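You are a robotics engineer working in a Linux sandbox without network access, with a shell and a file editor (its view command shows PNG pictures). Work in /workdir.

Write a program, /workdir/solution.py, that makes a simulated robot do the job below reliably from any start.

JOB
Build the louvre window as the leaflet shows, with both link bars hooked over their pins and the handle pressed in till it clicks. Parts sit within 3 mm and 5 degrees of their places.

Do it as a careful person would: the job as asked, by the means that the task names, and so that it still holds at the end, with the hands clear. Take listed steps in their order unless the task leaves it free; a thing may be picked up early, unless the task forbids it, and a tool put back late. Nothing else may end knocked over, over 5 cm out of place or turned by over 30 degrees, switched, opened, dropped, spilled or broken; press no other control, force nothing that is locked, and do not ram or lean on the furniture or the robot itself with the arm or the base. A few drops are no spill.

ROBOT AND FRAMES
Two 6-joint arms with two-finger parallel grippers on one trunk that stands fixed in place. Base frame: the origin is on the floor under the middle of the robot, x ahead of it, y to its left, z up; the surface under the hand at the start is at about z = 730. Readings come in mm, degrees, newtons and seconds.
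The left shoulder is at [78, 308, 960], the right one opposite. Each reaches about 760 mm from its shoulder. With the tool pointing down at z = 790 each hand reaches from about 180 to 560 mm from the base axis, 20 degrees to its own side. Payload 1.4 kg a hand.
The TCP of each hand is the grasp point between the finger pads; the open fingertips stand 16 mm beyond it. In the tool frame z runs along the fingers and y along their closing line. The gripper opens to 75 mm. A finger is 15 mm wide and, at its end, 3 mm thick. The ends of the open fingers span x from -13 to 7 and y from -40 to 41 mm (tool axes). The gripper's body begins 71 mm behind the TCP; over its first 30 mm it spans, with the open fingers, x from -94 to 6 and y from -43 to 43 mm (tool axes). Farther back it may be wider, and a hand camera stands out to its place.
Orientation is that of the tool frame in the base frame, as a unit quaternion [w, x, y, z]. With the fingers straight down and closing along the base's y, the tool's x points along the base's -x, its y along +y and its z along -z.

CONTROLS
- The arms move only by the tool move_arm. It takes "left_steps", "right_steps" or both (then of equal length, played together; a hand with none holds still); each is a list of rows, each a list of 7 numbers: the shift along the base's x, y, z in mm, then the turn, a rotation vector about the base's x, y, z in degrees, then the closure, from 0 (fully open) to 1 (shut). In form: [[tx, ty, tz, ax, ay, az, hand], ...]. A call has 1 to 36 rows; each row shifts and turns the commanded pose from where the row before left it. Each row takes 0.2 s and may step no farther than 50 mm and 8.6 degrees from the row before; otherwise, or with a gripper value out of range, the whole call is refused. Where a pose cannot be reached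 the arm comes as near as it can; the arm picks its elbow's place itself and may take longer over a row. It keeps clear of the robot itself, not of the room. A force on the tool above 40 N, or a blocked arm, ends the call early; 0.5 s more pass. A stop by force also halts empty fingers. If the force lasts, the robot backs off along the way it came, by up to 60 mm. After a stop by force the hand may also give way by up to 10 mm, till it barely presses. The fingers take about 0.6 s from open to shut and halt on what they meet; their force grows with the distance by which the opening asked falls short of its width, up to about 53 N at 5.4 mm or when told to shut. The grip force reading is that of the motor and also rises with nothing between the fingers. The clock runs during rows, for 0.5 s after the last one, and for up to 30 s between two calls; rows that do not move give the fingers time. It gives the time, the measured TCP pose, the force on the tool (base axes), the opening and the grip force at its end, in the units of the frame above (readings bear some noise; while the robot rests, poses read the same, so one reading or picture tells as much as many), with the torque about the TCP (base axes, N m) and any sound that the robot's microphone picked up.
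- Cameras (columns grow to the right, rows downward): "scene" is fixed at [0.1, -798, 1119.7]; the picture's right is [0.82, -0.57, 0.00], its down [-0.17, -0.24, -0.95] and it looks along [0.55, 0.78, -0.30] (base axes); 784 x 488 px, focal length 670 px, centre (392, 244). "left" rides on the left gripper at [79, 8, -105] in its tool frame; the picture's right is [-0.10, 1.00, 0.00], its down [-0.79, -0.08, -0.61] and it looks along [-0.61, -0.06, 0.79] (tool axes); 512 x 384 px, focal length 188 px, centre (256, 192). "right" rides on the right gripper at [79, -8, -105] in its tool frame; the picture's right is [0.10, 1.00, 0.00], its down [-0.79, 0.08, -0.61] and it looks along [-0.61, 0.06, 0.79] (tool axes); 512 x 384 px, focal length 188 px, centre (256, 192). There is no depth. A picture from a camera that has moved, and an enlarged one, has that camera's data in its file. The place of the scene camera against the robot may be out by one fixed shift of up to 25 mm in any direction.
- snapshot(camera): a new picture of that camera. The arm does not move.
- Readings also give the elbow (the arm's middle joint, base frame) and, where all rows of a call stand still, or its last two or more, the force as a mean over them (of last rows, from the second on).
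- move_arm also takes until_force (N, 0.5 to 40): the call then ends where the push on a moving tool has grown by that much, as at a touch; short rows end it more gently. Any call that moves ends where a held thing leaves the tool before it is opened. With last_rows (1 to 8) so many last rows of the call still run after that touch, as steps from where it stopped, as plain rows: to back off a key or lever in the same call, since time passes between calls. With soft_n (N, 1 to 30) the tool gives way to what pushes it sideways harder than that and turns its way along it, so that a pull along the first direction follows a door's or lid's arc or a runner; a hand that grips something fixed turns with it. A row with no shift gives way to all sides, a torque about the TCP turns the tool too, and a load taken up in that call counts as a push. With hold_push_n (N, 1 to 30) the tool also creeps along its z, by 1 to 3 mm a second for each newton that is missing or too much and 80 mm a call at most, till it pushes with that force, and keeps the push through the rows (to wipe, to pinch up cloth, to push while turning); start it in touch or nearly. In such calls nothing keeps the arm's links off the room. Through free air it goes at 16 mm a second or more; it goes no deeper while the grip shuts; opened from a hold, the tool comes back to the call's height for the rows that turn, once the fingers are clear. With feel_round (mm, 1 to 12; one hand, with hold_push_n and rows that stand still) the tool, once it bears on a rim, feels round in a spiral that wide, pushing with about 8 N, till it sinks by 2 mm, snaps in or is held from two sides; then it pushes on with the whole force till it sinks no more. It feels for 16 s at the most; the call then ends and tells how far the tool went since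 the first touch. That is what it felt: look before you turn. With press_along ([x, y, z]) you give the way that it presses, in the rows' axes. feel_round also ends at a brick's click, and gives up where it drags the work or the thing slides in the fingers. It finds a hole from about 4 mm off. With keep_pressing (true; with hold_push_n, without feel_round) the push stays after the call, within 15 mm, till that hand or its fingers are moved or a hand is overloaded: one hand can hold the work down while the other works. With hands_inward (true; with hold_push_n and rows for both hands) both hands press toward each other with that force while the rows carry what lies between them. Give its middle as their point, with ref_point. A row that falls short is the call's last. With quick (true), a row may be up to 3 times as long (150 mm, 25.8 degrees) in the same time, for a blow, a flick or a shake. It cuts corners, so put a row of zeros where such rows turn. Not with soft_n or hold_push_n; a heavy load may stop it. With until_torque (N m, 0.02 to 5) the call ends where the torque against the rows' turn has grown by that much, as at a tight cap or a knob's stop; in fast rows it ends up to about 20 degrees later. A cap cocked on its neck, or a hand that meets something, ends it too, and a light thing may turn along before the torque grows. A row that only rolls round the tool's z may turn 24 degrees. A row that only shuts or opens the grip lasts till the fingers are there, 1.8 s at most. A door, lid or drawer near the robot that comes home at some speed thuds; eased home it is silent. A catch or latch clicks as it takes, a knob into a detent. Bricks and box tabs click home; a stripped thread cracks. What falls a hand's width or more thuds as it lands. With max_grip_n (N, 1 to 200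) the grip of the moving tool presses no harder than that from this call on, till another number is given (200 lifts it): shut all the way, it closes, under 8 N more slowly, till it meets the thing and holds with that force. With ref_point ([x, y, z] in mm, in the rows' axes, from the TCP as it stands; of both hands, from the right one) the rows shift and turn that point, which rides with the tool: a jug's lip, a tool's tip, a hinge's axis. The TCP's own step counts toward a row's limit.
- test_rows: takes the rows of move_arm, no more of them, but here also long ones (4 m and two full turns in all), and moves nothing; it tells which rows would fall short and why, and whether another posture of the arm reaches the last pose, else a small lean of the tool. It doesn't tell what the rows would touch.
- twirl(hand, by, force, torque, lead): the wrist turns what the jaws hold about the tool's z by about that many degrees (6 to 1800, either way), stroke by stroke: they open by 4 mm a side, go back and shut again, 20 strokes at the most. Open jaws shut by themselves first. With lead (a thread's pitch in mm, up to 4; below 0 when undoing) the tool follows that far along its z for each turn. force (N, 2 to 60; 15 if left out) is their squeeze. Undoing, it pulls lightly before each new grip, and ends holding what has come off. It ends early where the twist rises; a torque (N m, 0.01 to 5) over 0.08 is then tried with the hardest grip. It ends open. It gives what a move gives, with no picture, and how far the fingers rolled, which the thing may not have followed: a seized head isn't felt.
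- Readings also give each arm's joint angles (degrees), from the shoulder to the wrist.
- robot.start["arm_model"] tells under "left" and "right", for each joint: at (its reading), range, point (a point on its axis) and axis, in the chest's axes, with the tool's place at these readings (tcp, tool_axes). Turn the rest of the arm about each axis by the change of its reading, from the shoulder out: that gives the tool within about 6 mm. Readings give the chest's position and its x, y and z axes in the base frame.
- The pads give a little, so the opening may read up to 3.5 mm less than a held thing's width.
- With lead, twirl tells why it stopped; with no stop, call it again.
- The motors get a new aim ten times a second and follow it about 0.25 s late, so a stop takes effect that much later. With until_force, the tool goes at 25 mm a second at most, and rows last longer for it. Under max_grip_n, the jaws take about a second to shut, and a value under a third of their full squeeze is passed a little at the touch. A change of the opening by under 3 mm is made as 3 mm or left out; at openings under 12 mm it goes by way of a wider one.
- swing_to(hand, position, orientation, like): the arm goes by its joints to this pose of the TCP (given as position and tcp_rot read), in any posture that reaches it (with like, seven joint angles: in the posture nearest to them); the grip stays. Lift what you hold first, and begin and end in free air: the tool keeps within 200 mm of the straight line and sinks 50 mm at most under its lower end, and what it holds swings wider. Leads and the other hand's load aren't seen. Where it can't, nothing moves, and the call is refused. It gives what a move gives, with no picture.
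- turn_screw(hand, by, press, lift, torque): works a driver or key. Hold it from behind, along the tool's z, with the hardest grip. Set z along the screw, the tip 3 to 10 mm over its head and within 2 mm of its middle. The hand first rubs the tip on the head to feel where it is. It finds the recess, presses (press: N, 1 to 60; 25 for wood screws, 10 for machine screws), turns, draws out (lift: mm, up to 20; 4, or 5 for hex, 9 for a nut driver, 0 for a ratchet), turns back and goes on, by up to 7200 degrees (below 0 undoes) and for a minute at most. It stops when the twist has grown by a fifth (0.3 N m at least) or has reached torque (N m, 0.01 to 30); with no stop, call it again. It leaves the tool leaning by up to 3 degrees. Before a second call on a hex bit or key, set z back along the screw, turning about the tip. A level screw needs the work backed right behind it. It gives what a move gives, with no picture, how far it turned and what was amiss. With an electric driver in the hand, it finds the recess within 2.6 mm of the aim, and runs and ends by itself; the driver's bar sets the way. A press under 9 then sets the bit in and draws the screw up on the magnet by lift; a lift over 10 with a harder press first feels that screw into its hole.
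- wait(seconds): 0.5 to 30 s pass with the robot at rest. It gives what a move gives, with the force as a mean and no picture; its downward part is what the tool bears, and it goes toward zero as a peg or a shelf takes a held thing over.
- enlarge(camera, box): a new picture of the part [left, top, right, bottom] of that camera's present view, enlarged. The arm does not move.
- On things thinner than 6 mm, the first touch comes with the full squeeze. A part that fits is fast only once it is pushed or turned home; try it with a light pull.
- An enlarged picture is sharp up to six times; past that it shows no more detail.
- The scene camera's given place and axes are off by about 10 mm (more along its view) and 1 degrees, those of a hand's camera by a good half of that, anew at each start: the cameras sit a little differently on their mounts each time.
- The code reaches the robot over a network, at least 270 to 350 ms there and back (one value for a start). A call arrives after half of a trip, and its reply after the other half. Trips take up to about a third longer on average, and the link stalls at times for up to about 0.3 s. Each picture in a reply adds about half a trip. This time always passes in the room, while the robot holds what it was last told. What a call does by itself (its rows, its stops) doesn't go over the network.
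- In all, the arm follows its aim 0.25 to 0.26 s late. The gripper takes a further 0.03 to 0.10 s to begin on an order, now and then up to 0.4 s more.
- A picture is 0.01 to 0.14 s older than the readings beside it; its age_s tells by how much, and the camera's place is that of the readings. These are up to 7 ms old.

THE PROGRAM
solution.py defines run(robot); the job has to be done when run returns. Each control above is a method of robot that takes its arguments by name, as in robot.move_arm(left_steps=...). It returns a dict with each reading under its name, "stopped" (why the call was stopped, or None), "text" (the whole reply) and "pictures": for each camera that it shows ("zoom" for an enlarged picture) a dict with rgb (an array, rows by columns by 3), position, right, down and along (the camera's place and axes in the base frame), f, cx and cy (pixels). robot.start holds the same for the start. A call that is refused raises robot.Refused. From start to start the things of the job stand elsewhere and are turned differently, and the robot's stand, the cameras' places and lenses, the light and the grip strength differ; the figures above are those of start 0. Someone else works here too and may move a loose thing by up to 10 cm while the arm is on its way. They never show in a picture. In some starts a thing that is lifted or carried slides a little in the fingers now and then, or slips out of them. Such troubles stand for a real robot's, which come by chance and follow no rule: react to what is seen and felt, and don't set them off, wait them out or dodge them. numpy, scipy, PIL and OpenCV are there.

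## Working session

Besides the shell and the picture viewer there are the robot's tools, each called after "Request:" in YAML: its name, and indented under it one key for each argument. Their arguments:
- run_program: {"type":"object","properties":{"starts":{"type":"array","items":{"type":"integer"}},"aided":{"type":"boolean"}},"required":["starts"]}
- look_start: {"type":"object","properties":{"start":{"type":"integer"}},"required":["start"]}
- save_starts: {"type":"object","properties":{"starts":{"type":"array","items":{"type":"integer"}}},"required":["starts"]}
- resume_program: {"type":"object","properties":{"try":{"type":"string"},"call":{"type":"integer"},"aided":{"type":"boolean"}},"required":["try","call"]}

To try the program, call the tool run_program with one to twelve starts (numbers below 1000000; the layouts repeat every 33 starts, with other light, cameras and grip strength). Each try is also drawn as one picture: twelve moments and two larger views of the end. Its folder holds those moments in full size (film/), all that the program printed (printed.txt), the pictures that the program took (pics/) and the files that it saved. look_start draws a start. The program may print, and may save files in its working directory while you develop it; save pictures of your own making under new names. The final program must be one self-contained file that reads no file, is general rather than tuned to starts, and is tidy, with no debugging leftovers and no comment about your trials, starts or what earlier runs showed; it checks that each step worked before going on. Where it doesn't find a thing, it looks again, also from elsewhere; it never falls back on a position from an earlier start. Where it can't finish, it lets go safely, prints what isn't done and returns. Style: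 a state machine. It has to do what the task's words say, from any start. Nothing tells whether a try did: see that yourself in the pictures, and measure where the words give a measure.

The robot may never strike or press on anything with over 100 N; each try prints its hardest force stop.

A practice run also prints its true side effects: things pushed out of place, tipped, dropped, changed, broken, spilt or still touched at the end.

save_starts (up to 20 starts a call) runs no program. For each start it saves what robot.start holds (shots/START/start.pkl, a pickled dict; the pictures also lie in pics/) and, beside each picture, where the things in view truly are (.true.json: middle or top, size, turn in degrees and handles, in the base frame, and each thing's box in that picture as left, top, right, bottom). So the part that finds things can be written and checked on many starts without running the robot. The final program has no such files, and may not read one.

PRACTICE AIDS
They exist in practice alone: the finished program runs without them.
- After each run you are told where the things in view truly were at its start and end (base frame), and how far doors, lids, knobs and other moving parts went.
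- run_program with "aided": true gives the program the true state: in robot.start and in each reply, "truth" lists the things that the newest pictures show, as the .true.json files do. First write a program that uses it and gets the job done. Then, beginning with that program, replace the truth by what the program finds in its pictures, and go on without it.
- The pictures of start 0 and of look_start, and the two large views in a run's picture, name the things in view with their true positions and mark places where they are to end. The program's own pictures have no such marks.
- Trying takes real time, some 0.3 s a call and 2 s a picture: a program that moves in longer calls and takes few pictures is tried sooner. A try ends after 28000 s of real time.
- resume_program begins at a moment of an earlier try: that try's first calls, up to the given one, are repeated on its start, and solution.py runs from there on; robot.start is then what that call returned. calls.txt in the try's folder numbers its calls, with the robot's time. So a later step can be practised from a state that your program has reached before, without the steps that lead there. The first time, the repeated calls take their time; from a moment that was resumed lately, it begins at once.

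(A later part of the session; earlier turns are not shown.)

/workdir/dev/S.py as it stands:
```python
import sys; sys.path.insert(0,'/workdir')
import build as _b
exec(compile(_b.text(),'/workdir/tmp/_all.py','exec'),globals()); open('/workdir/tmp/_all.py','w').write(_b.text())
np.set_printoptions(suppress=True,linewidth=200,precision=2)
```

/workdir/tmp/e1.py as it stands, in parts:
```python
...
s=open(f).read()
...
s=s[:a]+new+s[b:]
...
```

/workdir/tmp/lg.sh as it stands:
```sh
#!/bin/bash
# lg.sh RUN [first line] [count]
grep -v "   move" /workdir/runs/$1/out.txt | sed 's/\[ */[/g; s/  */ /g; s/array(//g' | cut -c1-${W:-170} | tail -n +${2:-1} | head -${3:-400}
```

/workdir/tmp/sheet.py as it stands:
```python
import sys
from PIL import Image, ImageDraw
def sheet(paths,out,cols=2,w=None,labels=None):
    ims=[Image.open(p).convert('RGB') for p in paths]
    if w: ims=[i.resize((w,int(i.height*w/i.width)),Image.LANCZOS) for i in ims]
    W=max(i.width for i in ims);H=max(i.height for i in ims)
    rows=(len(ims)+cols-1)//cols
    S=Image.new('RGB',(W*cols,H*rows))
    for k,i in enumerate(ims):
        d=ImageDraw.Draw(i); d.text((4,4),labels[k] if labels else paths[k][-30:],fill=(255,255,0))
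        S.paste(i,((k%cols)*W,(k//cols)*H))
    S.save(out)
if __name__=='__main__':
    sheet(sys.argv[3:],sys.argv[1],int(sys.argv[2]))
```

View /workdir/tmp/s1.png

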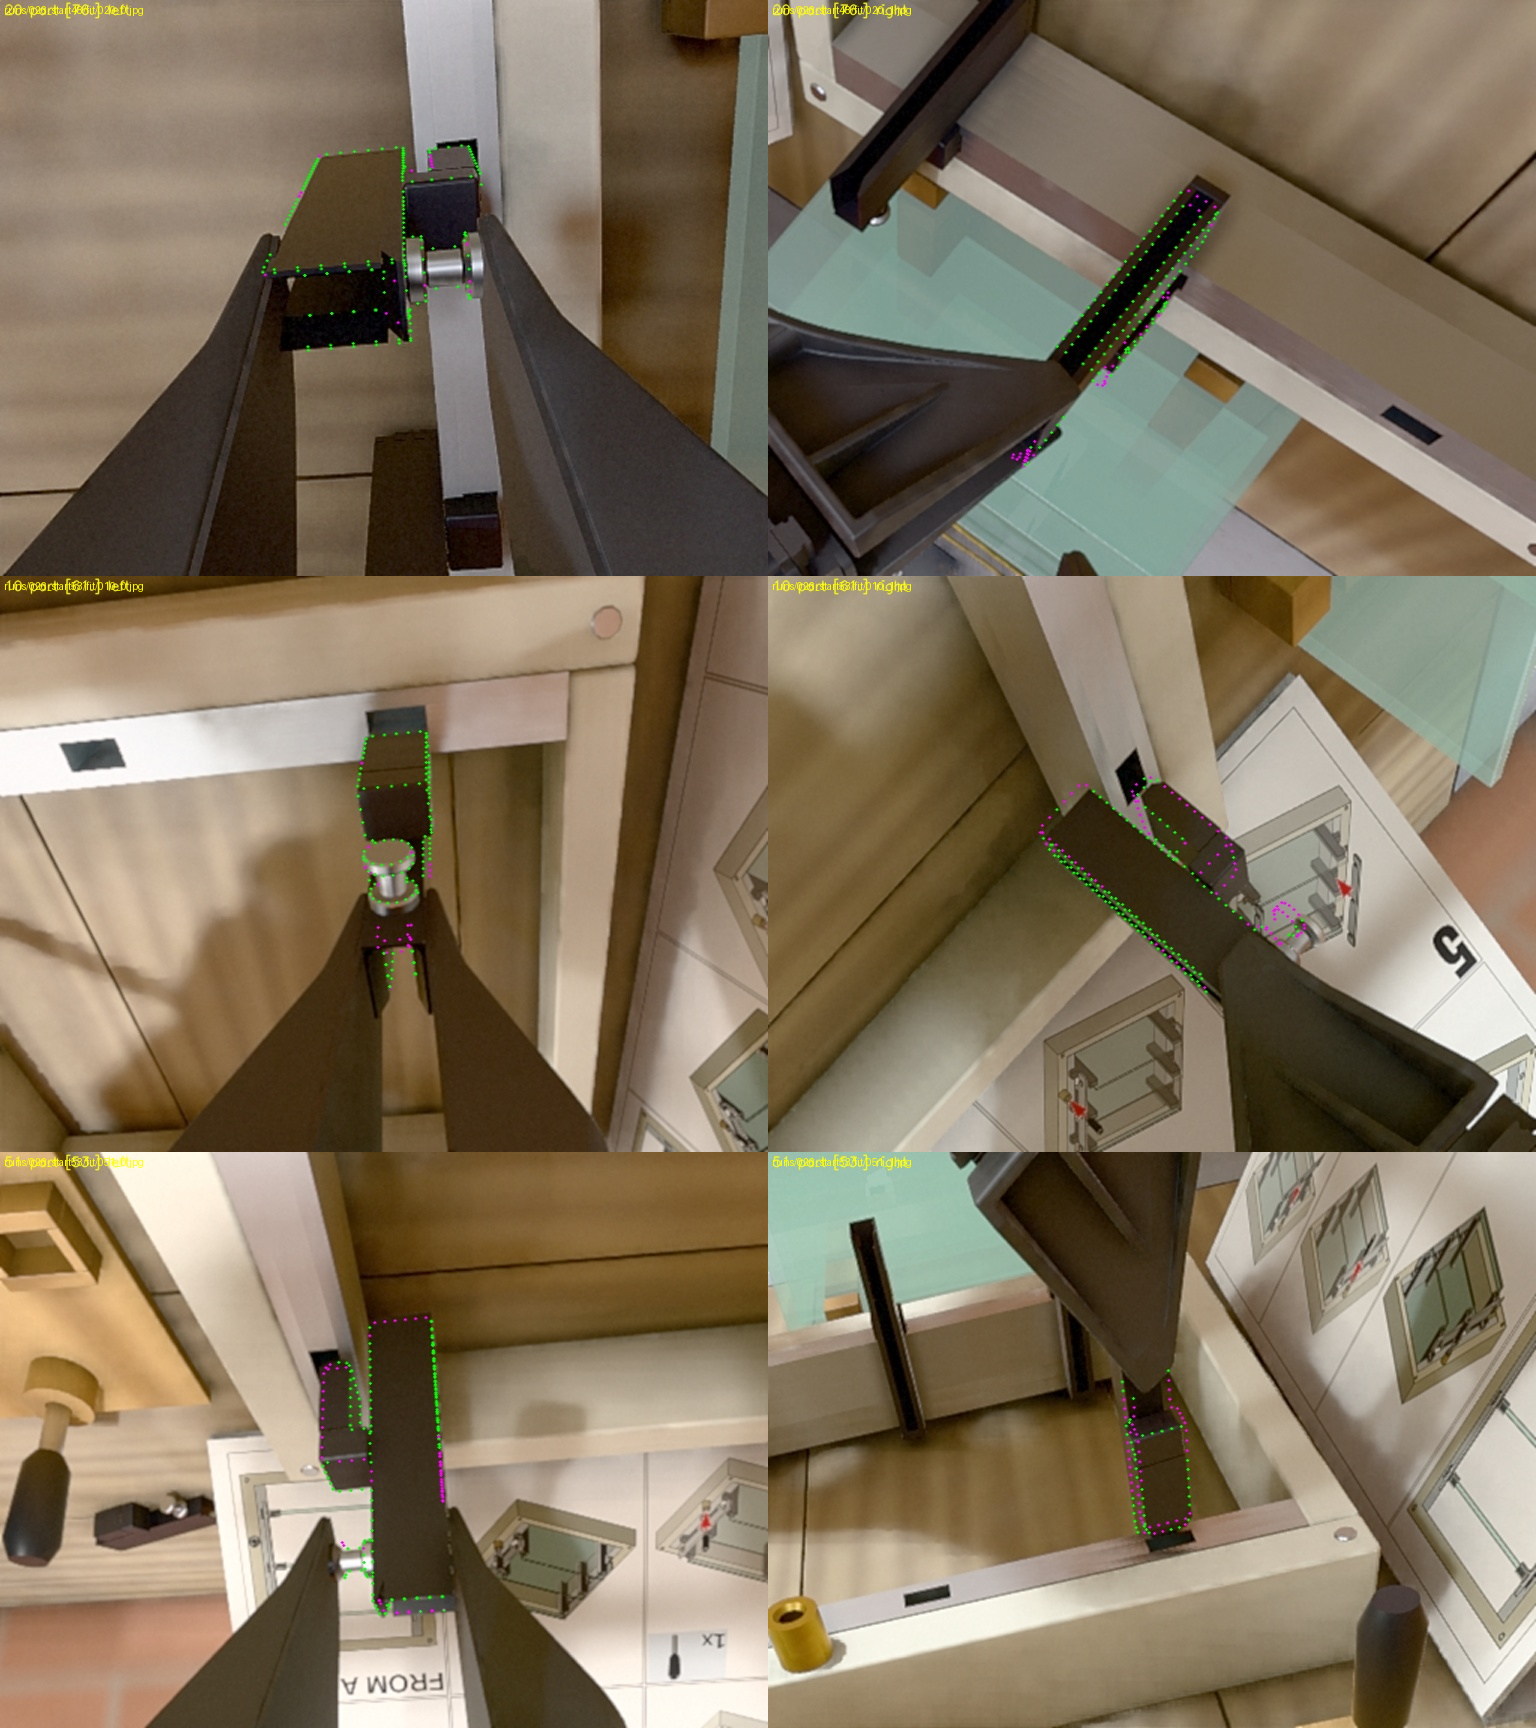

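```bash
cd /workdir && python - <<'EOF'
import sys; sys.path.insert(0,'tmp')
from sheet import sheet
sheet(['runs/026_start49/fit/%s.jpg'%n for n in ('035_0','036_0','037_0','037_1','039_0','043_0')],'tmp/s1.png',3,512)
EOF
grep -n -A28 "FIT 34" runs/026_start49/out.txt | cut -c1-190 | sed 's/  */ /g'
```

```text
332:[1380] FIT 34 part [73. 54. 39. 34.] 0.73 246 [-2.2 -0.3 4.4 -0.6 -1.2 -0.6] | err [-2.2 -1.2 3.8]
333-[1386] move left 6 to [ 498.8 -103.2 766.1] err [-0.2 -0.7 -0.4] dq [ 0.1 0.3 -0.6 0.4 0.2 0.2] F [-2.4 4.2 1.6] w 44.4 
334-[1388] move left 4 to [ 512.6 -100.4 751.9] err [-1. 0.8 1.2] dq [ 0.1 -0.3 0.3 0.2 0.3 -0.2] F [-4.3 4.5 0.9] w 44.4 
335-[1392] closed left short 1.4 width 29.9 30.5 [ 0.9 0.5 0.8 0.2 0.1 -0. ]
336-[1397] move left 6 to [513.5 -99.9 802.8] err [-0.3 -0.3 0.2] dq [ 0. 0.4 -1. 0.9 -0.1 0. ] F [ 0.5 0.1 -1.9] w 29.9 
337-[1397] STATE routing call 201 step 0
338-[1397] routing left 91.63024008030195
339-[1397] STATE lining_up call 201 step 0
340-[1397] goal blocked right [ 30. -63.6] 30.0
341-[1411] move left 18 to [555.6 25.8 869.8] err [ 0.3 0.7 -3.2] dq [-0. 0.3 -0.1 0.1 0.3 0.3] F [4.3 0.3 1. ] w 29.9 
342-[1418] move right 12 to [355.2 -49. 943.3] err [ 0.9 -0.8 -2.4] dq [-0.4 0.4 -0.2 0.1 -0.6 -0.4] F [ 0.9 -0.2 1.2] w 55.8 
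343-[1421] FIT 35 frame left 0.75 367 [-7.3 0.3 0.6 -0.3 0.3 -0.3] 
344-[1425] FIT 36 frame right 0.79 631 [-1.7 -5.6 -8.1 -0.1 -1.4 0.6] 
345-[1427] FIT 37 part [40.] 0.40 275 [-0. 0.1 -0. -0.1 -0.1 -0.1] | in frame [-94.1 87.7 105.1] true [-112.6 89. 90. ] tilt 6 yaw -179.0
346-[1432] FIT 38 part [50. 32. 35. 33.] 0.50 378 [ 0. -2.7 -2.7 5.4 -0.5 0.9] | in frame [-94.1 90.4 102.5] true [-112.6 89. 90. ] tilt 6 yaw -179.0
347-[1452] move left 7 to [568. 32.7 843.8] err [ 0.1 -4.5 20.3] dq [ 0.1 -0.9 -1.1 1. -2.7 0.2] F [-5.3 0.4 3.8] w 29.9 
348-[1459] move left 6 to [568. 32.7 843.8] err [ 1. -4.5 19.4] dq [ 0. -1.1 -0.1 -0.3 -2.9 0.9] F [-6.7 0. 5.8] w 29.9 
349-[1466] move left 6 to [568. 32.7 843.8] err [ 0.6 -4.1 18.9] dq [ 0. -1.2 -0.2 -0.2 -2.6 0.2] F [-3.2 0.7 6.5] w 29.9 
350-[1472] move left 6 to [568. 32.7 843.8] err [ 1.3 -3.1 17.9] dq [-0.2 -0.5 -0.6 -0.4 -3.7 0.1] F [-5.1 1.6 9.2] w 29.9 
351-[1474] FIT 39 frame left 0.79 331 [-1. 1.7 3.6 -0.5 0.1 -0.2] 
352-[1479] FIT 40 frame right 0.78 632 [-6.8 -3.9 6.1 0.1 -0.6 0.5] 
353-[1480] FIT 41 part [61.] 0.61 434 [-0. 0.8 -0.1 0.5 -0.1 -0.3] | in frame [-106.3 92.3 104. ] true [-126.7 93.8 91. ] tilt 4 yaw 179.0
354-[1484] FIT 42 part [62. 57. 37. 47.] 0.62 439 [-0.1 0.7 0.5 0.5 0.3 -0.9] | in frame [-106.3 92.4 104.5] true [-126.7 93.8 91. ] tilt 4 yaw 179.0
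355-[1484] change [-1.8 0.7 4.4] now [-0.3 -7. 54.7]
356-[1503] move left 7 to [569.1 32. 839.2] err [ 1.3 -6.9 21.9] dq [ 0.1 -0.2 -1.9 0.5 -4.1 0.2] F [-4.9 0.8 10.1] w 29.8 
357-[1508] move left 6 to [569.1 32. 839.2] err [ 1.8 -7.3 21.5] dq [ 0.1 -0.6 -0.9 -0.9 -4.1 0.6] F [-4.2 1.2 11.3] w 29.8 
358-[1514] move left 6 to [569.1 32. 839.2] err [ 1.8 -7. 20.8] dq [ 0.1 -0.4 -0.9 -1.1 -4.5 0.4] F [-4.1 1.4 12.7] w 29.8 
359-[1519] move left 6 to [569.1 32. 839.2] err [ 2.2 -7. 20.2] dq [ 0.1 0.1 -1.8 -0.2 -4.5 0.4] F [-4.7 0.4 14. ] w 29.8 
360-[1522] FIT 43 frame left 0.73 274 [-1. 0.8 1.1 -0.2 -0.4 0.2] 
```

View /workdir/tmp/s1.png

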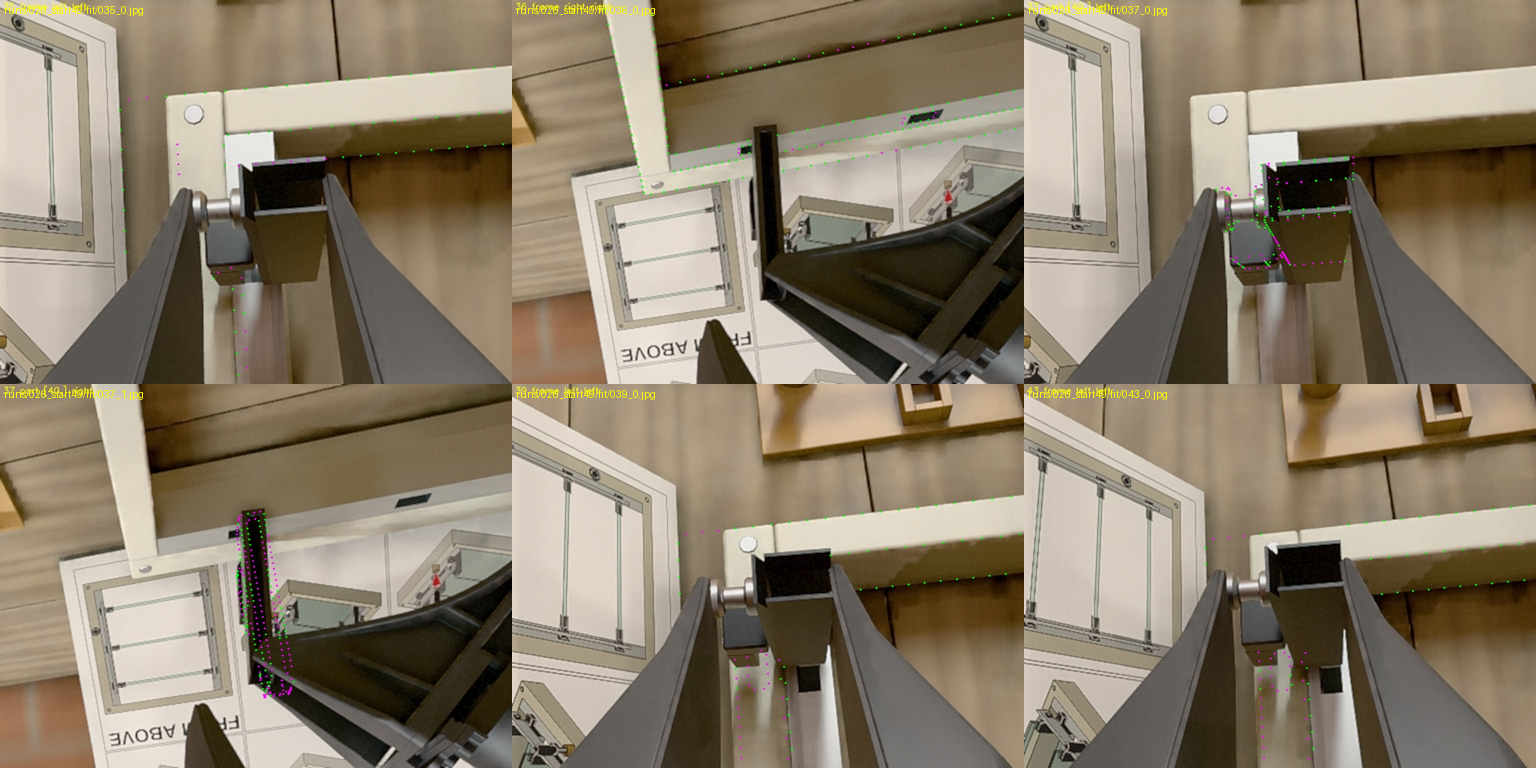

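```bash
cd /workdir && W=220 tmp/lg.sh 026_start48 1 900 | grep -v "STATE\|frame left\|frame right" | awk '/^\[24[3-9]|^\[2[5-7]|^\[29[0-9]|^\[30[0-3]/' | head -40; python - <<'EOF'
import sys; sys.path.insert(0,'tmp')
from sheet import sheet
sheet(['runs/026_start48/fit/%s.jpg'%n for n in ('119_0','120_0','121_0','122_0','133_0','133_1')],'tmp/s1.png',3,512)
EOF
```

```text
[291] closed right short 0.3 width 31.9 32.5 [1.6 0.3 0.9 -0.1 -0.2 0.1]
[296] routing right inf
[2434] FIT 118 part [94.] 0.94 796 [0.5 0.3 -0.3 -0.1 -0.3 0.1] | in frame [-0.3 -87.5 58.7] true [0.5 -88. 59. ] tilt 0 yaw 1.0
[2434] seated a slat 0.94 [-0.3 0.5 -0.3]
[2448] picks [('left', [410., -248., 746.]), 312, 0), ('right', [410., -248., 746.]), 371, 0), ('right', [410., -289., 747.]), 372, 0)]
[2467] FIT 119 part [54.] 0.54 157 [-0.1 -2.4 2.6 2.3 2.2 -1.4] | err [-1.8 -3.8 1. ]
[2467] SETBACK the link bar is not where it was
[2476] picks [('left', [410., -248., 746.]), 323, 340), ('right', [410., -248., 746.]), 380, 340), ('right', [410., -289., 747.]), 372, 0)]
[2492] FIT 120 part [84.] 0.84 346 [-0. 1.9 2.5 -0.6 0.6 0. ] | err [-1.8 -0. 1.2]
[2503] closed right short -0.7 width 3.8 4 [4. -0.5 1.1 0. -0.4 -0.1]
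[2507] routing right inf
[2548] FIT 121 part [99.] 0.99 247 [2.2 1.3 2.5 -0.5 -0.3 0.4] | err [-0.9 0.1 3.6]
[2562] closed left short -0.9 width 3.8 4 [0.7 -1.5 -1. 0.1 -0. 0.2]
[2570] routing left inf
[2572] goal blocked left [14. -41.] 25.4801082611084
[2623] FIT 122 part [70.] 0.70 258 [0.5 -5.3 -3.9 1.2 0.7 0.7] | err [1.8 -4.1 0.1]
[2639] closed right short 0.1 width 3.8 4 [-0.7 -0. -2.3 0.2 0.2 -0.3]
[2647] routing right inf
[2668] FIT 123 part [53.] 0.53 212 [1.3 0.6 0.6 0.3 -0.1 1.2] | err [3. -4.3 -1.3]
[2693] closed left short 1.9 width 3.8 4 [-0.4 1.8 -0. 0. 0.2 0.1]
[2702] routing left 0.7867350117163082
[2753] FIT 126 part [75.] 0.75 692 [3.6 -0.2 4. -0.4 -1.6 -0.1] | in frame [-111.3 1.9 127.8] true [-111. 0.9 128. ] tilt 2 yaw 0.0
[2792] FIT 129 part [74.] 0.74 610 [0.1 0. 0.1 0. -0.3 0. ] | in frame [-114.9 -0.3 103.3] true [-115.1 -2. 104. ] tilt 0 yaw 0.0
[2792] change [0.4 -0.2 -0.9 0.4 -0.4 0.7] now [-0.2 0. 23.2 -0.2 -0.7 25.4]
[2919] stray [411. -241.2 743.8] 0.69 0.62 1063 [-0. 0.5 0.9]
[2919] stray [410.3 -71. 800.4] 0.55 0.27 195 [-0.6 0.8 0.2]
[2919] FIT 133 strays
[2921] picks [('right', [411., -241., 744.]), 268, 93)]
[2974] stray [413.5 -242. 741.9] 0.72 0.61 941 [0. 0.4 0.9]
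[2974] stray [418.1 -121.2 735.9] 0.48 0.53 469 [0. 1. 0.1]
[2974] FIT 134 strays
[2976] picks [('right', [414., -242., 742.]), 105, 91)]
[3008] FIT 135 part [84.] 0.84 387 [0.1 2.9 2.4 -1.3 0.7 0.8] | err [1.7 7.9 -3.7]
[3015] closed right short 7.8 width 17.8 4 [-2. -2.3 7.2 -0.1 0.7 -0.6]
[3020] SETBACK the fingers did not close on the part as they should
[3022] picks [('right', [414., -239., 744.]), 72, 400)]
```

View /workdir/tmp/s1.png

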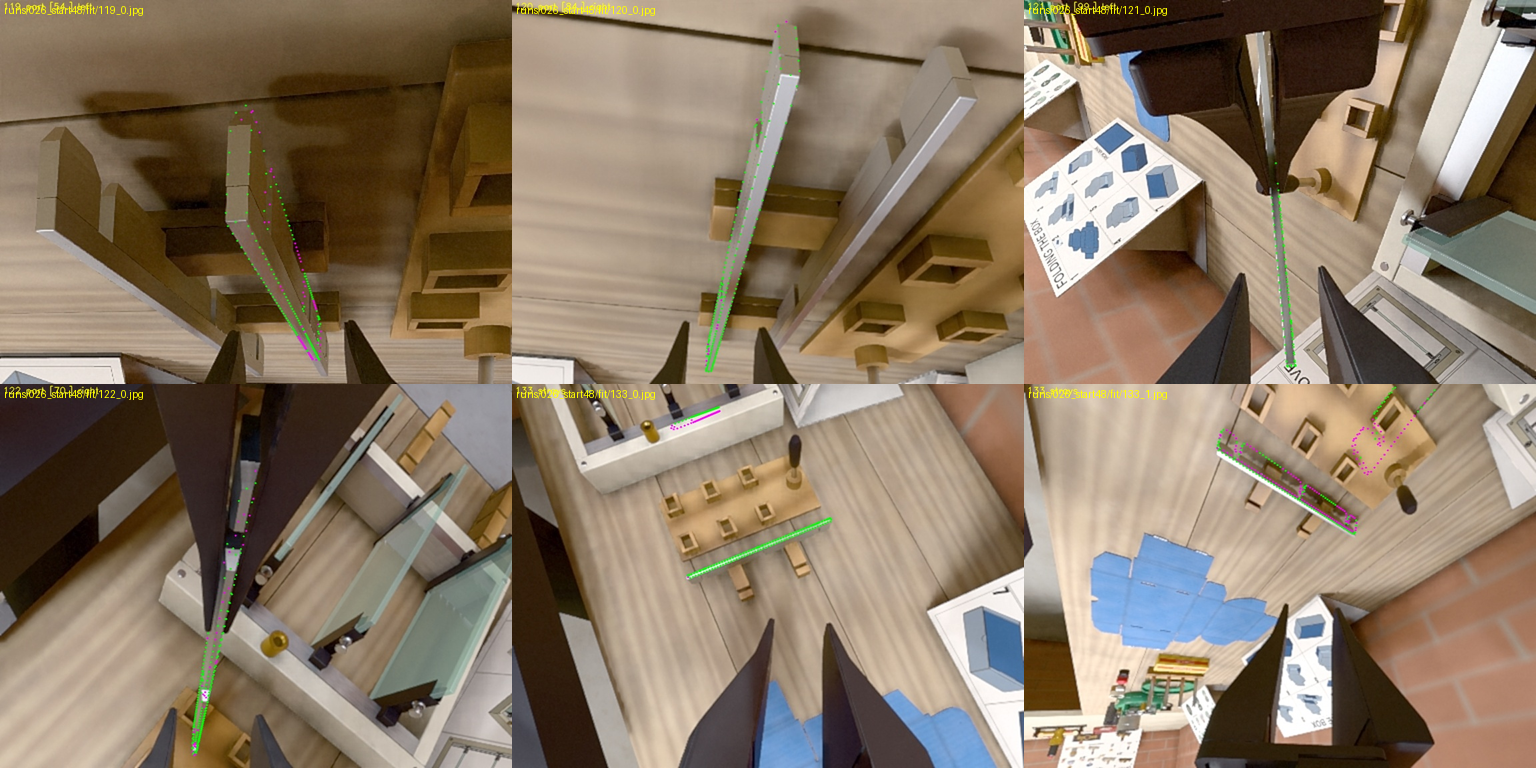

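```bash
cd /workdir && cat tmp/chk.py | head -30; W=120 tmp/lg.sh 026_start48 | grep "sight" | tail -9; grep -B7 -A1 "would meet" runs/026_start56/out.txt runs/026_start48/out.txt | cut -d: -f2- | sed 's/runs.*out.txt-//; s/  */ /g' | cut -c1-150 | grep -v "FIT\|^--"
```

```text
import sys; sys.path.insert(0,'dev')
from S import *; import S as SS
for f in sys.argv[1:]:
    S,views,truth=dbg.load(f+'/data.pkl',vars(SS))
    print('==',f)
    T={}
    for t in truth: T.setdefault(t['name'],[]).append(t)
    names={id(v):k for k,v in vars(SS).items() if isinstance(v,Shape)}
    key={'CLIP':'clip','SLAT':'slat','BAR':'bar','HANDLE':'handle','TRAY':'tray','FRAME':'frame','LEAFLET':'leaflet'}
    if not hasattr(S,'first'): continue
    for sh,Tm,m in S.first:
        n=names[id(sh)]
        if n not in key: continue
        th=Thing(sh,Tm); c=(th.corners.min(0)+th.corners.max(0))/2 if n!='CLIP' else th.centre
        cand=[t for t in truth if key[n] in t['name']]
        if not cand: print(n,c,'no truth'); continue
        t=min(cand,key=lambda t:norm(np.array(t['centre'])-c))
        print('%-7s'%n,c.round(0),'err',(c-t['centre']).round(1),'yaw %.0f'%gap(Tm,np.eye(4))[5],t.get('yaw'),'%.2f'%m, Tm[2,:3].round(2) if n=='CLIP' else '')
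    print('truth clips',len({tuple(np.round(t['centre'],-1)) for t in truth if 'clip' in t['name']}))
[116] sight left 22 0.78 1683 [-1.7 -1.4 0.4 0. -0.3 0.2]
[156] sight right 11 0.69 906 [-1.9 -3.4 -3.4 0.2 0.3 -0.8]
[157] sight right 14 0.64 525 [-1.7 -1.5 -1. 0.2 0.2 0. ]
[158] sight right 16 0.62 867 [-2.2 2.3 -1.2 0.4 -0.3 0.1]
[159] sight right 19 0.70 747 [-2.9 1.3 -0.3 0.4 -0.3 0. ]
[161] sight right 21 0.61 785 [1.1 1.7 -2.5 0.1 -0.7 0.2]
[162] sight right 24 0.63 656 [0. -0.2 -1.7 0.3 -0.5 0.1]
[163] sight right 25 0.68 457 [-3.1 -0.3 0.3 -0. -0.2 0. ]
[163] sight right 26 0.00 0 [0. 0. 0. 0. 0. 0.]
[2218] change [ 0.3 -0.1 1.4] now [ 1. -0.3 40. ]
[2218] STATE inserting call 348 step 4
[2229] move right 6 to [398.7 -46.9 850.1] err [-0.2 -1.8 8.3] dq [-0. -0.7 -0.6 1.4 0.4 0.2] F [ 0.6 1.5 10.7] w 11.2 
[2235] move right 6 to [398.7 -46.9 850.1] err [-0. -1.5 7.9] dq [ 0. -0.7 -0.6 1.3 0.4 0.1] F [ 0.8 2.1 13.6] w 11.2 
[2241] move right 6 to [398.7 -46.9 850.1] err [ 0.1 -1.3 7.7] dq [-0. -0.7 -0.7 1.3 0.3 0.1] F [ 1.3 1.4 13.2] w 11.2 
[2247] move right 6 to [398.7 -46.9 850.1] err [ 0. -2.3 7.3] dq [-0.2 -1.4 0.7 0.2 -0.1 -0.5] F [-0.4 1. 16.2] w 11.2 
[2252] CUT None ['right hand out of reach, approached as far as the arm can: row 4 (row 4: the arm would meet the other arm; short by 6.0 mm and 0.0 d
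[2252] move right 7 to [398.8 -47.8 833.1] err [-0.1 -0.7 22.7] dq [-0.1 -1.9 -2.2 3.9 -0.1 -0.2] F [-3.6 -1.5 19.5] w 11.2 STOPPED
[2591] change [-0.8 -0.8 -0.6] now [-1.8 -0.6 31.1]
[2591] STATE inserting call 407 step 5
[2601] move right 6 to [312.8 -37.8 857.6] err [-0.3 0.8 -0.1] dq [ 0.1 0.2 -0.3 0.2 -0.1 -0.1] F [ 2. 3.4 -0.7] w 10.9 
[2606] move right 6 to [312.8 -37.8 857.6] err [0.2 0.5 1.6] dq [-0. -0. -0.4 0.3 -0. 0.1] F [ 1.2 3.5 -0.5] w 10.9 
[2612] move right 6 to [312.6 -38.8 840.6] err [-0.5 -0.5 -1.3] dq [-0.1 0.1 0.2 -0.2 -0.2 -0.2] F [-0.3 0. 0.5] w 10.9 
[2612] peck 0 0 [ 0.5 -0.8 12.6] [-0.3 0. 0.5]
[2617] move right 3 to [312.5 -38.7 826.6] err [-0.6 -0.5 -0.5] dq [-0.1 -0. 0.1 -0. -0.3 -0.1] F [0.4 0.3 0.8] w 10.9 
[2620] CUT None ['right hand out of reach, approached as far as the arm can: row 1 (row 1: the arm would meet the other arm; short by 7.0 mm and 1.0 d
[2620] move right 4 to [313. -28.2 808.8] err [ -1.1 -11. 17.3] dq [-0.1 -1.6 -0.5 4.2 1.7 -0.1] F [-1.1 -0.2 1. ] w 10.9 STOPPED
[2662] change [-0.7 -1.3 -0.8] now [-1.4 -1.3 30.6]
[2662] STATE inserting call 419 step 5
[2672] move right 6 to [312.7 -38.4 856.5] err [-0.4 0.1 0.2] dq [ 0.1 0.2 -0.3 0.3 0.1 0.1] F [0.4 2.6 0.2] w 10.9 
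[2678] move right 6 to [312.5 -39.4 839.5] err [-0.3 -0.7 -0.6] dq [-0.1 -0. 0.2 -0.1 -0.2 0. ] F [-0.6 0.8 0.5] w 10.9 
[2678] peck 0 0 [ 0.6 -0.6 13.4] [-0.6 0.8 0.5]
[2682] move right 3 to [312.4 -39.3 825.5] err [-1. 0.1 0.4] dq [ 0.1 -0.1 0. 0.1 -0.1 0.1] F [-0.9 0.1 2.8] w 10.9 
[2686] CUT None ['right hand out of reach, approached as far as the arm can: row 3 (row 3: the arm would meet the other arm; short by 7.0 mm and 1.0 d
[2686] move right 5 to [312.6 -29.3 808. ] err [-1.1 -8.6 16.6] dq [ 0.1 -1.6 -0.5 3.7 1.7 0.2] F [-0.5 0.8 7.1] w 10.9 STOPPED
[3675] move right 7 to [379.5 169.6 827.6] err [ 1. -0.6 -2.5] dq [-0.2 0.3 0. -0.2 -0.1 -0. ] F [0. 1.2 1.9] w 3.7 
[3675] peck -1.3 0 [-0.4 -0.5 -0.3 -0.4 -0.9 -0.8] [0. 1.2 1.9]
[3677] move right 1 to [380.8 169.5 825.6] err [-0.5 -0.5 -0.2] dq [-0. 0. -0. 0.2 -0.1 0.1] F [0.1 0.7 0.7] w 3.7 
[3683] move right 4 to [361.5 152.4 788.5] err [16.3 17.3 33. ] dq [ 0.1 -2.6 -1.1 -2.7 2.6 -0. ] F [-1.1 -1.1 7.6] w 3.7 
[3688] pressed 7.0 0 [-1. 0.4 -0.1 -1. 1.1 0. ] [4.1 7.8 2. ]
[3695] move right 6 to [340.7 132.7 755.2] err [35.1 37.2 64.4] dq [ 0.1 -5.1 -2.9 -4.9 5.4 -0.1] F [ 0.2 1.3 14.7] w 3.7 
[3700] pressed 14.0 0 [-1.8 0.2 -0.5 -1.8 1.4 -1.3] [-2.9 -6.2 0.1]
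[3708] CUT None ["right hand out of reach, approached as far as the arm can: row 7 (row 7: the arm would meet the robot's body; short by 18.0 mm and 3
[3708] move right 9 to [305.7 97.9 711. ] err [ 66.8 71.6 103.8] dq [ 0.2 -8.9 -5.5 -8.4 10. -0.2] F [-0.8 -0.5 20.1] w 3.7 STOPPED
[1921] move left 6 to [467.4 101. 897.5] err [-0.4 -0.3 1.2] dq [ 0. -0.2 0.1 0. -0.1 0.1] F [ 4. -2.5 -1.6] w 4.6 
[1921] peck 0 0 [ 0.5 -0.4 75. 0.5 -0.2 75.4] [ 4. -2.5 -1.6]
[1930] move left 10 to [467.8 100.6 823.5] err [-1. 2.9 0. ] dq [-0.3 -0.9 1.7 -1.1 -0.2 -0.2] F [-2.3 -0.1 0.3] w 4.6 
[1938] move left 5 to [455. 106.5 801.8] err [11.6 -4.3 20.1] dq [-0.2 -2.3 -0.8 -0.5 -0. -0.3] F [-0.9 0.4 4.9] w 4.6 
[1942] pressed 7.0 0 [-1.7 -0.6 -0.6 -1.7 -1. -0.2] [ 1.3 -0.8 -0.7]
[1950] move left 6 to [441.2 113. 781.2] err [ 24.3 -11. 39.5] dq [-0.1 -4.5 -1.6 -1.1 0.2 -0.2] F [-0.4 0.3 13.4] w 4.6 
[1954] pressed 14.0 0 [-2. -0.3 -0.6 -2. -0.1 -0. ] [ 4.9 -3. -0.9]
[1961] CUT None ['left hand out of reach, approached as far as the arm can: row 6 (row 6: the arm would meet the other arm; short by 6.0 mm and 1.0 de
[1961] move left 9 to [417.8 124. 751.3] err [ 46.9 -20.4 68.7] dq [-0.1 -8.5 -2.4 -2.4 0.6 -0.3] F [ 0.1 -1.5 18.4] w 4.6 STOPPED
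```

```bash
cd /workdir && grep -h -A2 "arm was blocked; the commanded pose is now the measured one \[" runs/026_start5[36]/out.txt runs/026_start49/out.txt | grep move | sed 's/  */ /g' | cut -c1-140 | head -5; echo; grep -h -B1 "pressed 2[25]" runs/026_start*/out.txt | grep move | sed 's/  */ /g' | cut -c1-140; grep -B3 -A22 "held thing left" runs/026_start56/out.txt | sed 's/  */ /g' | cut -c1-160 | head -36
```

```text
[1409] move left 9 to [407.6 81.1 720.2] err [101.6 -64.3 97.5] dq [ -0.1 -9.2 -5.4 -12.9 2.2 1.2] F [-0.5 1.7 4.5] w 30.2 STOPPED
[1547] move left 9 to [408.9 80.3 719.3] err [100.6 -63.9 98.5] dq [ 0.1 -9.3 -5.6 -12.5 2.5 1.2] F [-0.6 -1.1 5. ] w 30.2 STOPPED
[1666] move left 9 to [405.1 82.5 715. ] err [103.3 -66.1 102.7] dq [ 0.2 -9.7 -5.8 -12.4 2.9 1. ] F [0.2 0.2 5.6] w 30.2 STOPPED
[1777] move left 9 to [408.5 78.6 718.8] err [100.7 -62.1 99. ] dq [ 0. -9.6 -5. -12.8 3.1 1.2] F [-0.2 -0.5 5.3] w 30.2 STOPPED
[1937] move left 9 to [406.2 81.6 715.8] err [102.3 -65. 101.7] dq [ 0. -10. -4.8 -13.3 2.5 1. ] F [-0.1 1. 5.9] w 30.2 STOPPED

[ 427] move left 9 to [425.9 188.9 753.1] err [36.7 10.6 62.3] dq [ 0. -6.6 -3.8 3.2 7.6 -0.1] F [-1.4 -0.4 25.2] w 10.9 
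[ 614] move left 9 to [411.5 200.5 758. ] err [-30.3 2.3 63. ] dq [-0. -5.5 -2.7 15.9 -1.4 0.4] F [ 0.8 0.4 27.9] w 30.0 
[ 723] move left 9 to [411. 200.4 759.8] err [-29.8 2.8 61.4] dq [ 0.1 -5.3 -2.7 15.6 -1.1 0.4] F [ 0.8 -0.5 26.8] w 30.0 
[1216] move left 9 to [406.5 63.4 729. ] err [ 60.5 -59. 88. ] dq [ 0.1 -8.2 -6.2 -4.8 -5.2 0.3] F [-1.7 0.8 23.5] w 11.3 
[2081] move left 9 to [416.4 125.6 751.2] err [ 48.3 -23. 67.9] dq [ 0.1 -7.6 -4. -1.3 0.5 -0.3] F [-0.9 1.6 22.1] w 4.6 
[2851] move left 9 to [420.2 218.1 768.4] err [-13.2 -3.1 47.5] dq [-0.2 -5.5 -2.1 9.9 -2.4 -0.1] F [-3.2 0.8 24. ] w 3.8 
[3508] move right 8 to [303.7 -74.8 796.3] err [33.3 31. 44.5] dq [-0.1 -5.6 -3.3 -2.4 -0.2 0.1] F [-0.6 0.3 23.7] w 16.2 
[ 481] move left 9 to [464.1 217.4 751.4] err [43.5 8.6 62.5] dq [-0.2 -6.9 -3.4 0.4 5.6 -0.4] F [-1.7 -0.6 23.1] w 11.2 
[2308] move left 9 to [419.9 77.1 734.2] err [ 56.4 -55.2 79.1] dq [ 0.2 -8.2 -4.5 -5.6 -5.6 0. ] F [ 1. -1. 24.6] w 11.2 
[ 447] move left 9 to [452.1 174.7 737. ] err [ 45.6 -20.1 73.5] dq [ 0. -7.8 -4. 0.1 -2.9 0.1] F [-2. 0.4 26.4] w 11.2 
[1985] move right 9 to [443.2 -72.5 749.3] err [41.6 21.2 68.2] dq [ 0. -7.2 -3.7 -0.7 1.3 -0.4] F [-1.2 -1. 19.3] w 10.9 
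[3020] move left 9 to [430.6 101.6 736.7] err [ 57.9 -45.8 85. ] dq [-0. -9. -3.2 -5.8 -6.3 -0.3] F [-0.9 -1.4 21.4] w 4.8 
[3843] move right 9 to [308.2 100.3 713.2] err [ 64.7 70.1 100.8] dq [ 0.1 -8.7 -5.7 -8.1 8.7 0.1] F [ 1. 1.5 24.2] w 3.7 
[4068] move right 8 to [ 313.8 -113.8 803.9] err [33.7 28.8 38.4] dq [-0.1 -5.2 -3.2 -2.6 -0.8 -0.2] F [-0.7 1.3 21.6] w 16.3 
[2810] move left 6 to [446.7 355.4 839. ] err [-1.1 -0. -0. ] dq [-0. -0.2 0.3 -0.1 -0. -0. ] F [-1.1 -0.2 -0.1] w 28.9 
[2814] move left 4 to [458.1 355.4 822.6] err [-0.1 -0.4 -0.5] dq [ 0.1 0.1 0. -0. 0. 0. ] F [-2.7 -0.1 1. ] w 28.9 
[2817] closed left short -0.4 width 4.8 5 [-0.1 -1.7 -0.3 -0.3 0.1 0.2]
[2824] HEARD 446 stopped in row 6 (left hand): the held thing left the tool; the commanded pose is now the measured one
[2824] CUT stopped in row 6 (left hand): the held thing left the tool; the commanded pose is now the measured one []
[2824] move left 6 to [458. 353.7 872.3] err [1.7 1.4 1.8] dq [-0. -0.1 -0.1 -0.3 0.3 -0. ] F [ 1.2 -0.5 -1.4] w 0.0 STOPPED
[2824] SETBACK the part has slipped out
[2824] STATE recovering call 446 step 6
[2824] STATE choosing call 446 step 6
[2828] picks [('left', array([462., 300., 786.]), 45, 0), ('left', array([460., 245., 786.]), 45, 0), ('left', array([461., 355., 781.]), 45, 280), ('right', ar
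[2828] STATE picking call 446 step 6
[2838] move left 6 to [432.2 243.9 859.5] err [-0.7 0.3 -1. ] dq [-0.1 0. 0.2 -0.2 -0.1 -0. ] F [ 0.1 -0.4 0.2] w 28.9 
[2841] FIT 127 part [84.] 0.84 350 [-0.7 -1.2 0.7 -0.5 -0.9 0.2] | err [-2.6 3.5 1.2]
[2845] move left 7 to [446.7 243.3 837. ] err [-0.7 -0.6 0.3] dq [ 0.2 0. -0.3 0.6 0.2 0.1] F [-2.2 0.2 1.1] w 28.9 
[2848] move left 4 to [458.4 243.4 820.8] err [-0.8 -0.1 -2. ] dq [ 0. 0.4 -0.2 0.4 0.1 0.2] F [-2.3 -0.7 0. ] w 28.9 
[2851] closed left short -1.1 width 4.8 5 [ 0.6 -0.1 -1.4 0.2 0.1 -0. ]
[2857] move left 6 to [458.9 243.4 869.4] err [ -9.5 -0.3 -11.2] dq [ 0. 0.7 0.9 0.6 -0.5 0.3] F [ 2. -0.4 -4.2] w 4.8 
[2857] STATE routing call 452 step 6
[2857] routing left 39.79001647365274
[2857] STATE lining_up call 452 step 6
[2870] move right 15 to [ 375. 74. 1010.2] err [ 1.4 1.9 -5.4] dq [-0.1 1.6 -1.9 2.1 -0.2 -0.3] F [1.6 3.1 1.3] w 21.1 
[2870] move left 15 to [491.5 50.1 929.3] err [ 0.8 5. -8.3] dq [-0.5 2.2 -2.3 2.2 0.1 -0.2] F [-7.9 2.6 -4.3] w 4.8 
[2874] FIT 128 frame left 0.66 1532 [-1.2 1.9 -0. 0.5 0. 0.5] 
[2882] FIT 129 frame right 0.66 1358 [-2.5 1.1 -1.8 0.4 -0.3 0.8] 
[2883] FIT 130 part [78.] 0.78 691 [ 0.6 -1.9 -0.6 -0.3 -0.4 -0.1] | in frame [ -5.9 87.9 157.1] true [ -7.1 87.7 157. ] tilt 2 yaw 1.0
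[2893] move left 6 to [491.1 49.8 913.9] err [ 0.4 2.7 -3.9] dq [-0.3 1.2 -1.3 1.4 0. -0.4] F [ 4.5 -1.6 -0.7] w 4.8 
[2900] move left 6 to [491.1 49.8 913.9] err [ 0.8 2.1 -2.3] dq [-0.3 0.8 -1. 0.9 -0.1 0. ] F [ 3.9 -1.5 -0.6] w 4.8 
```

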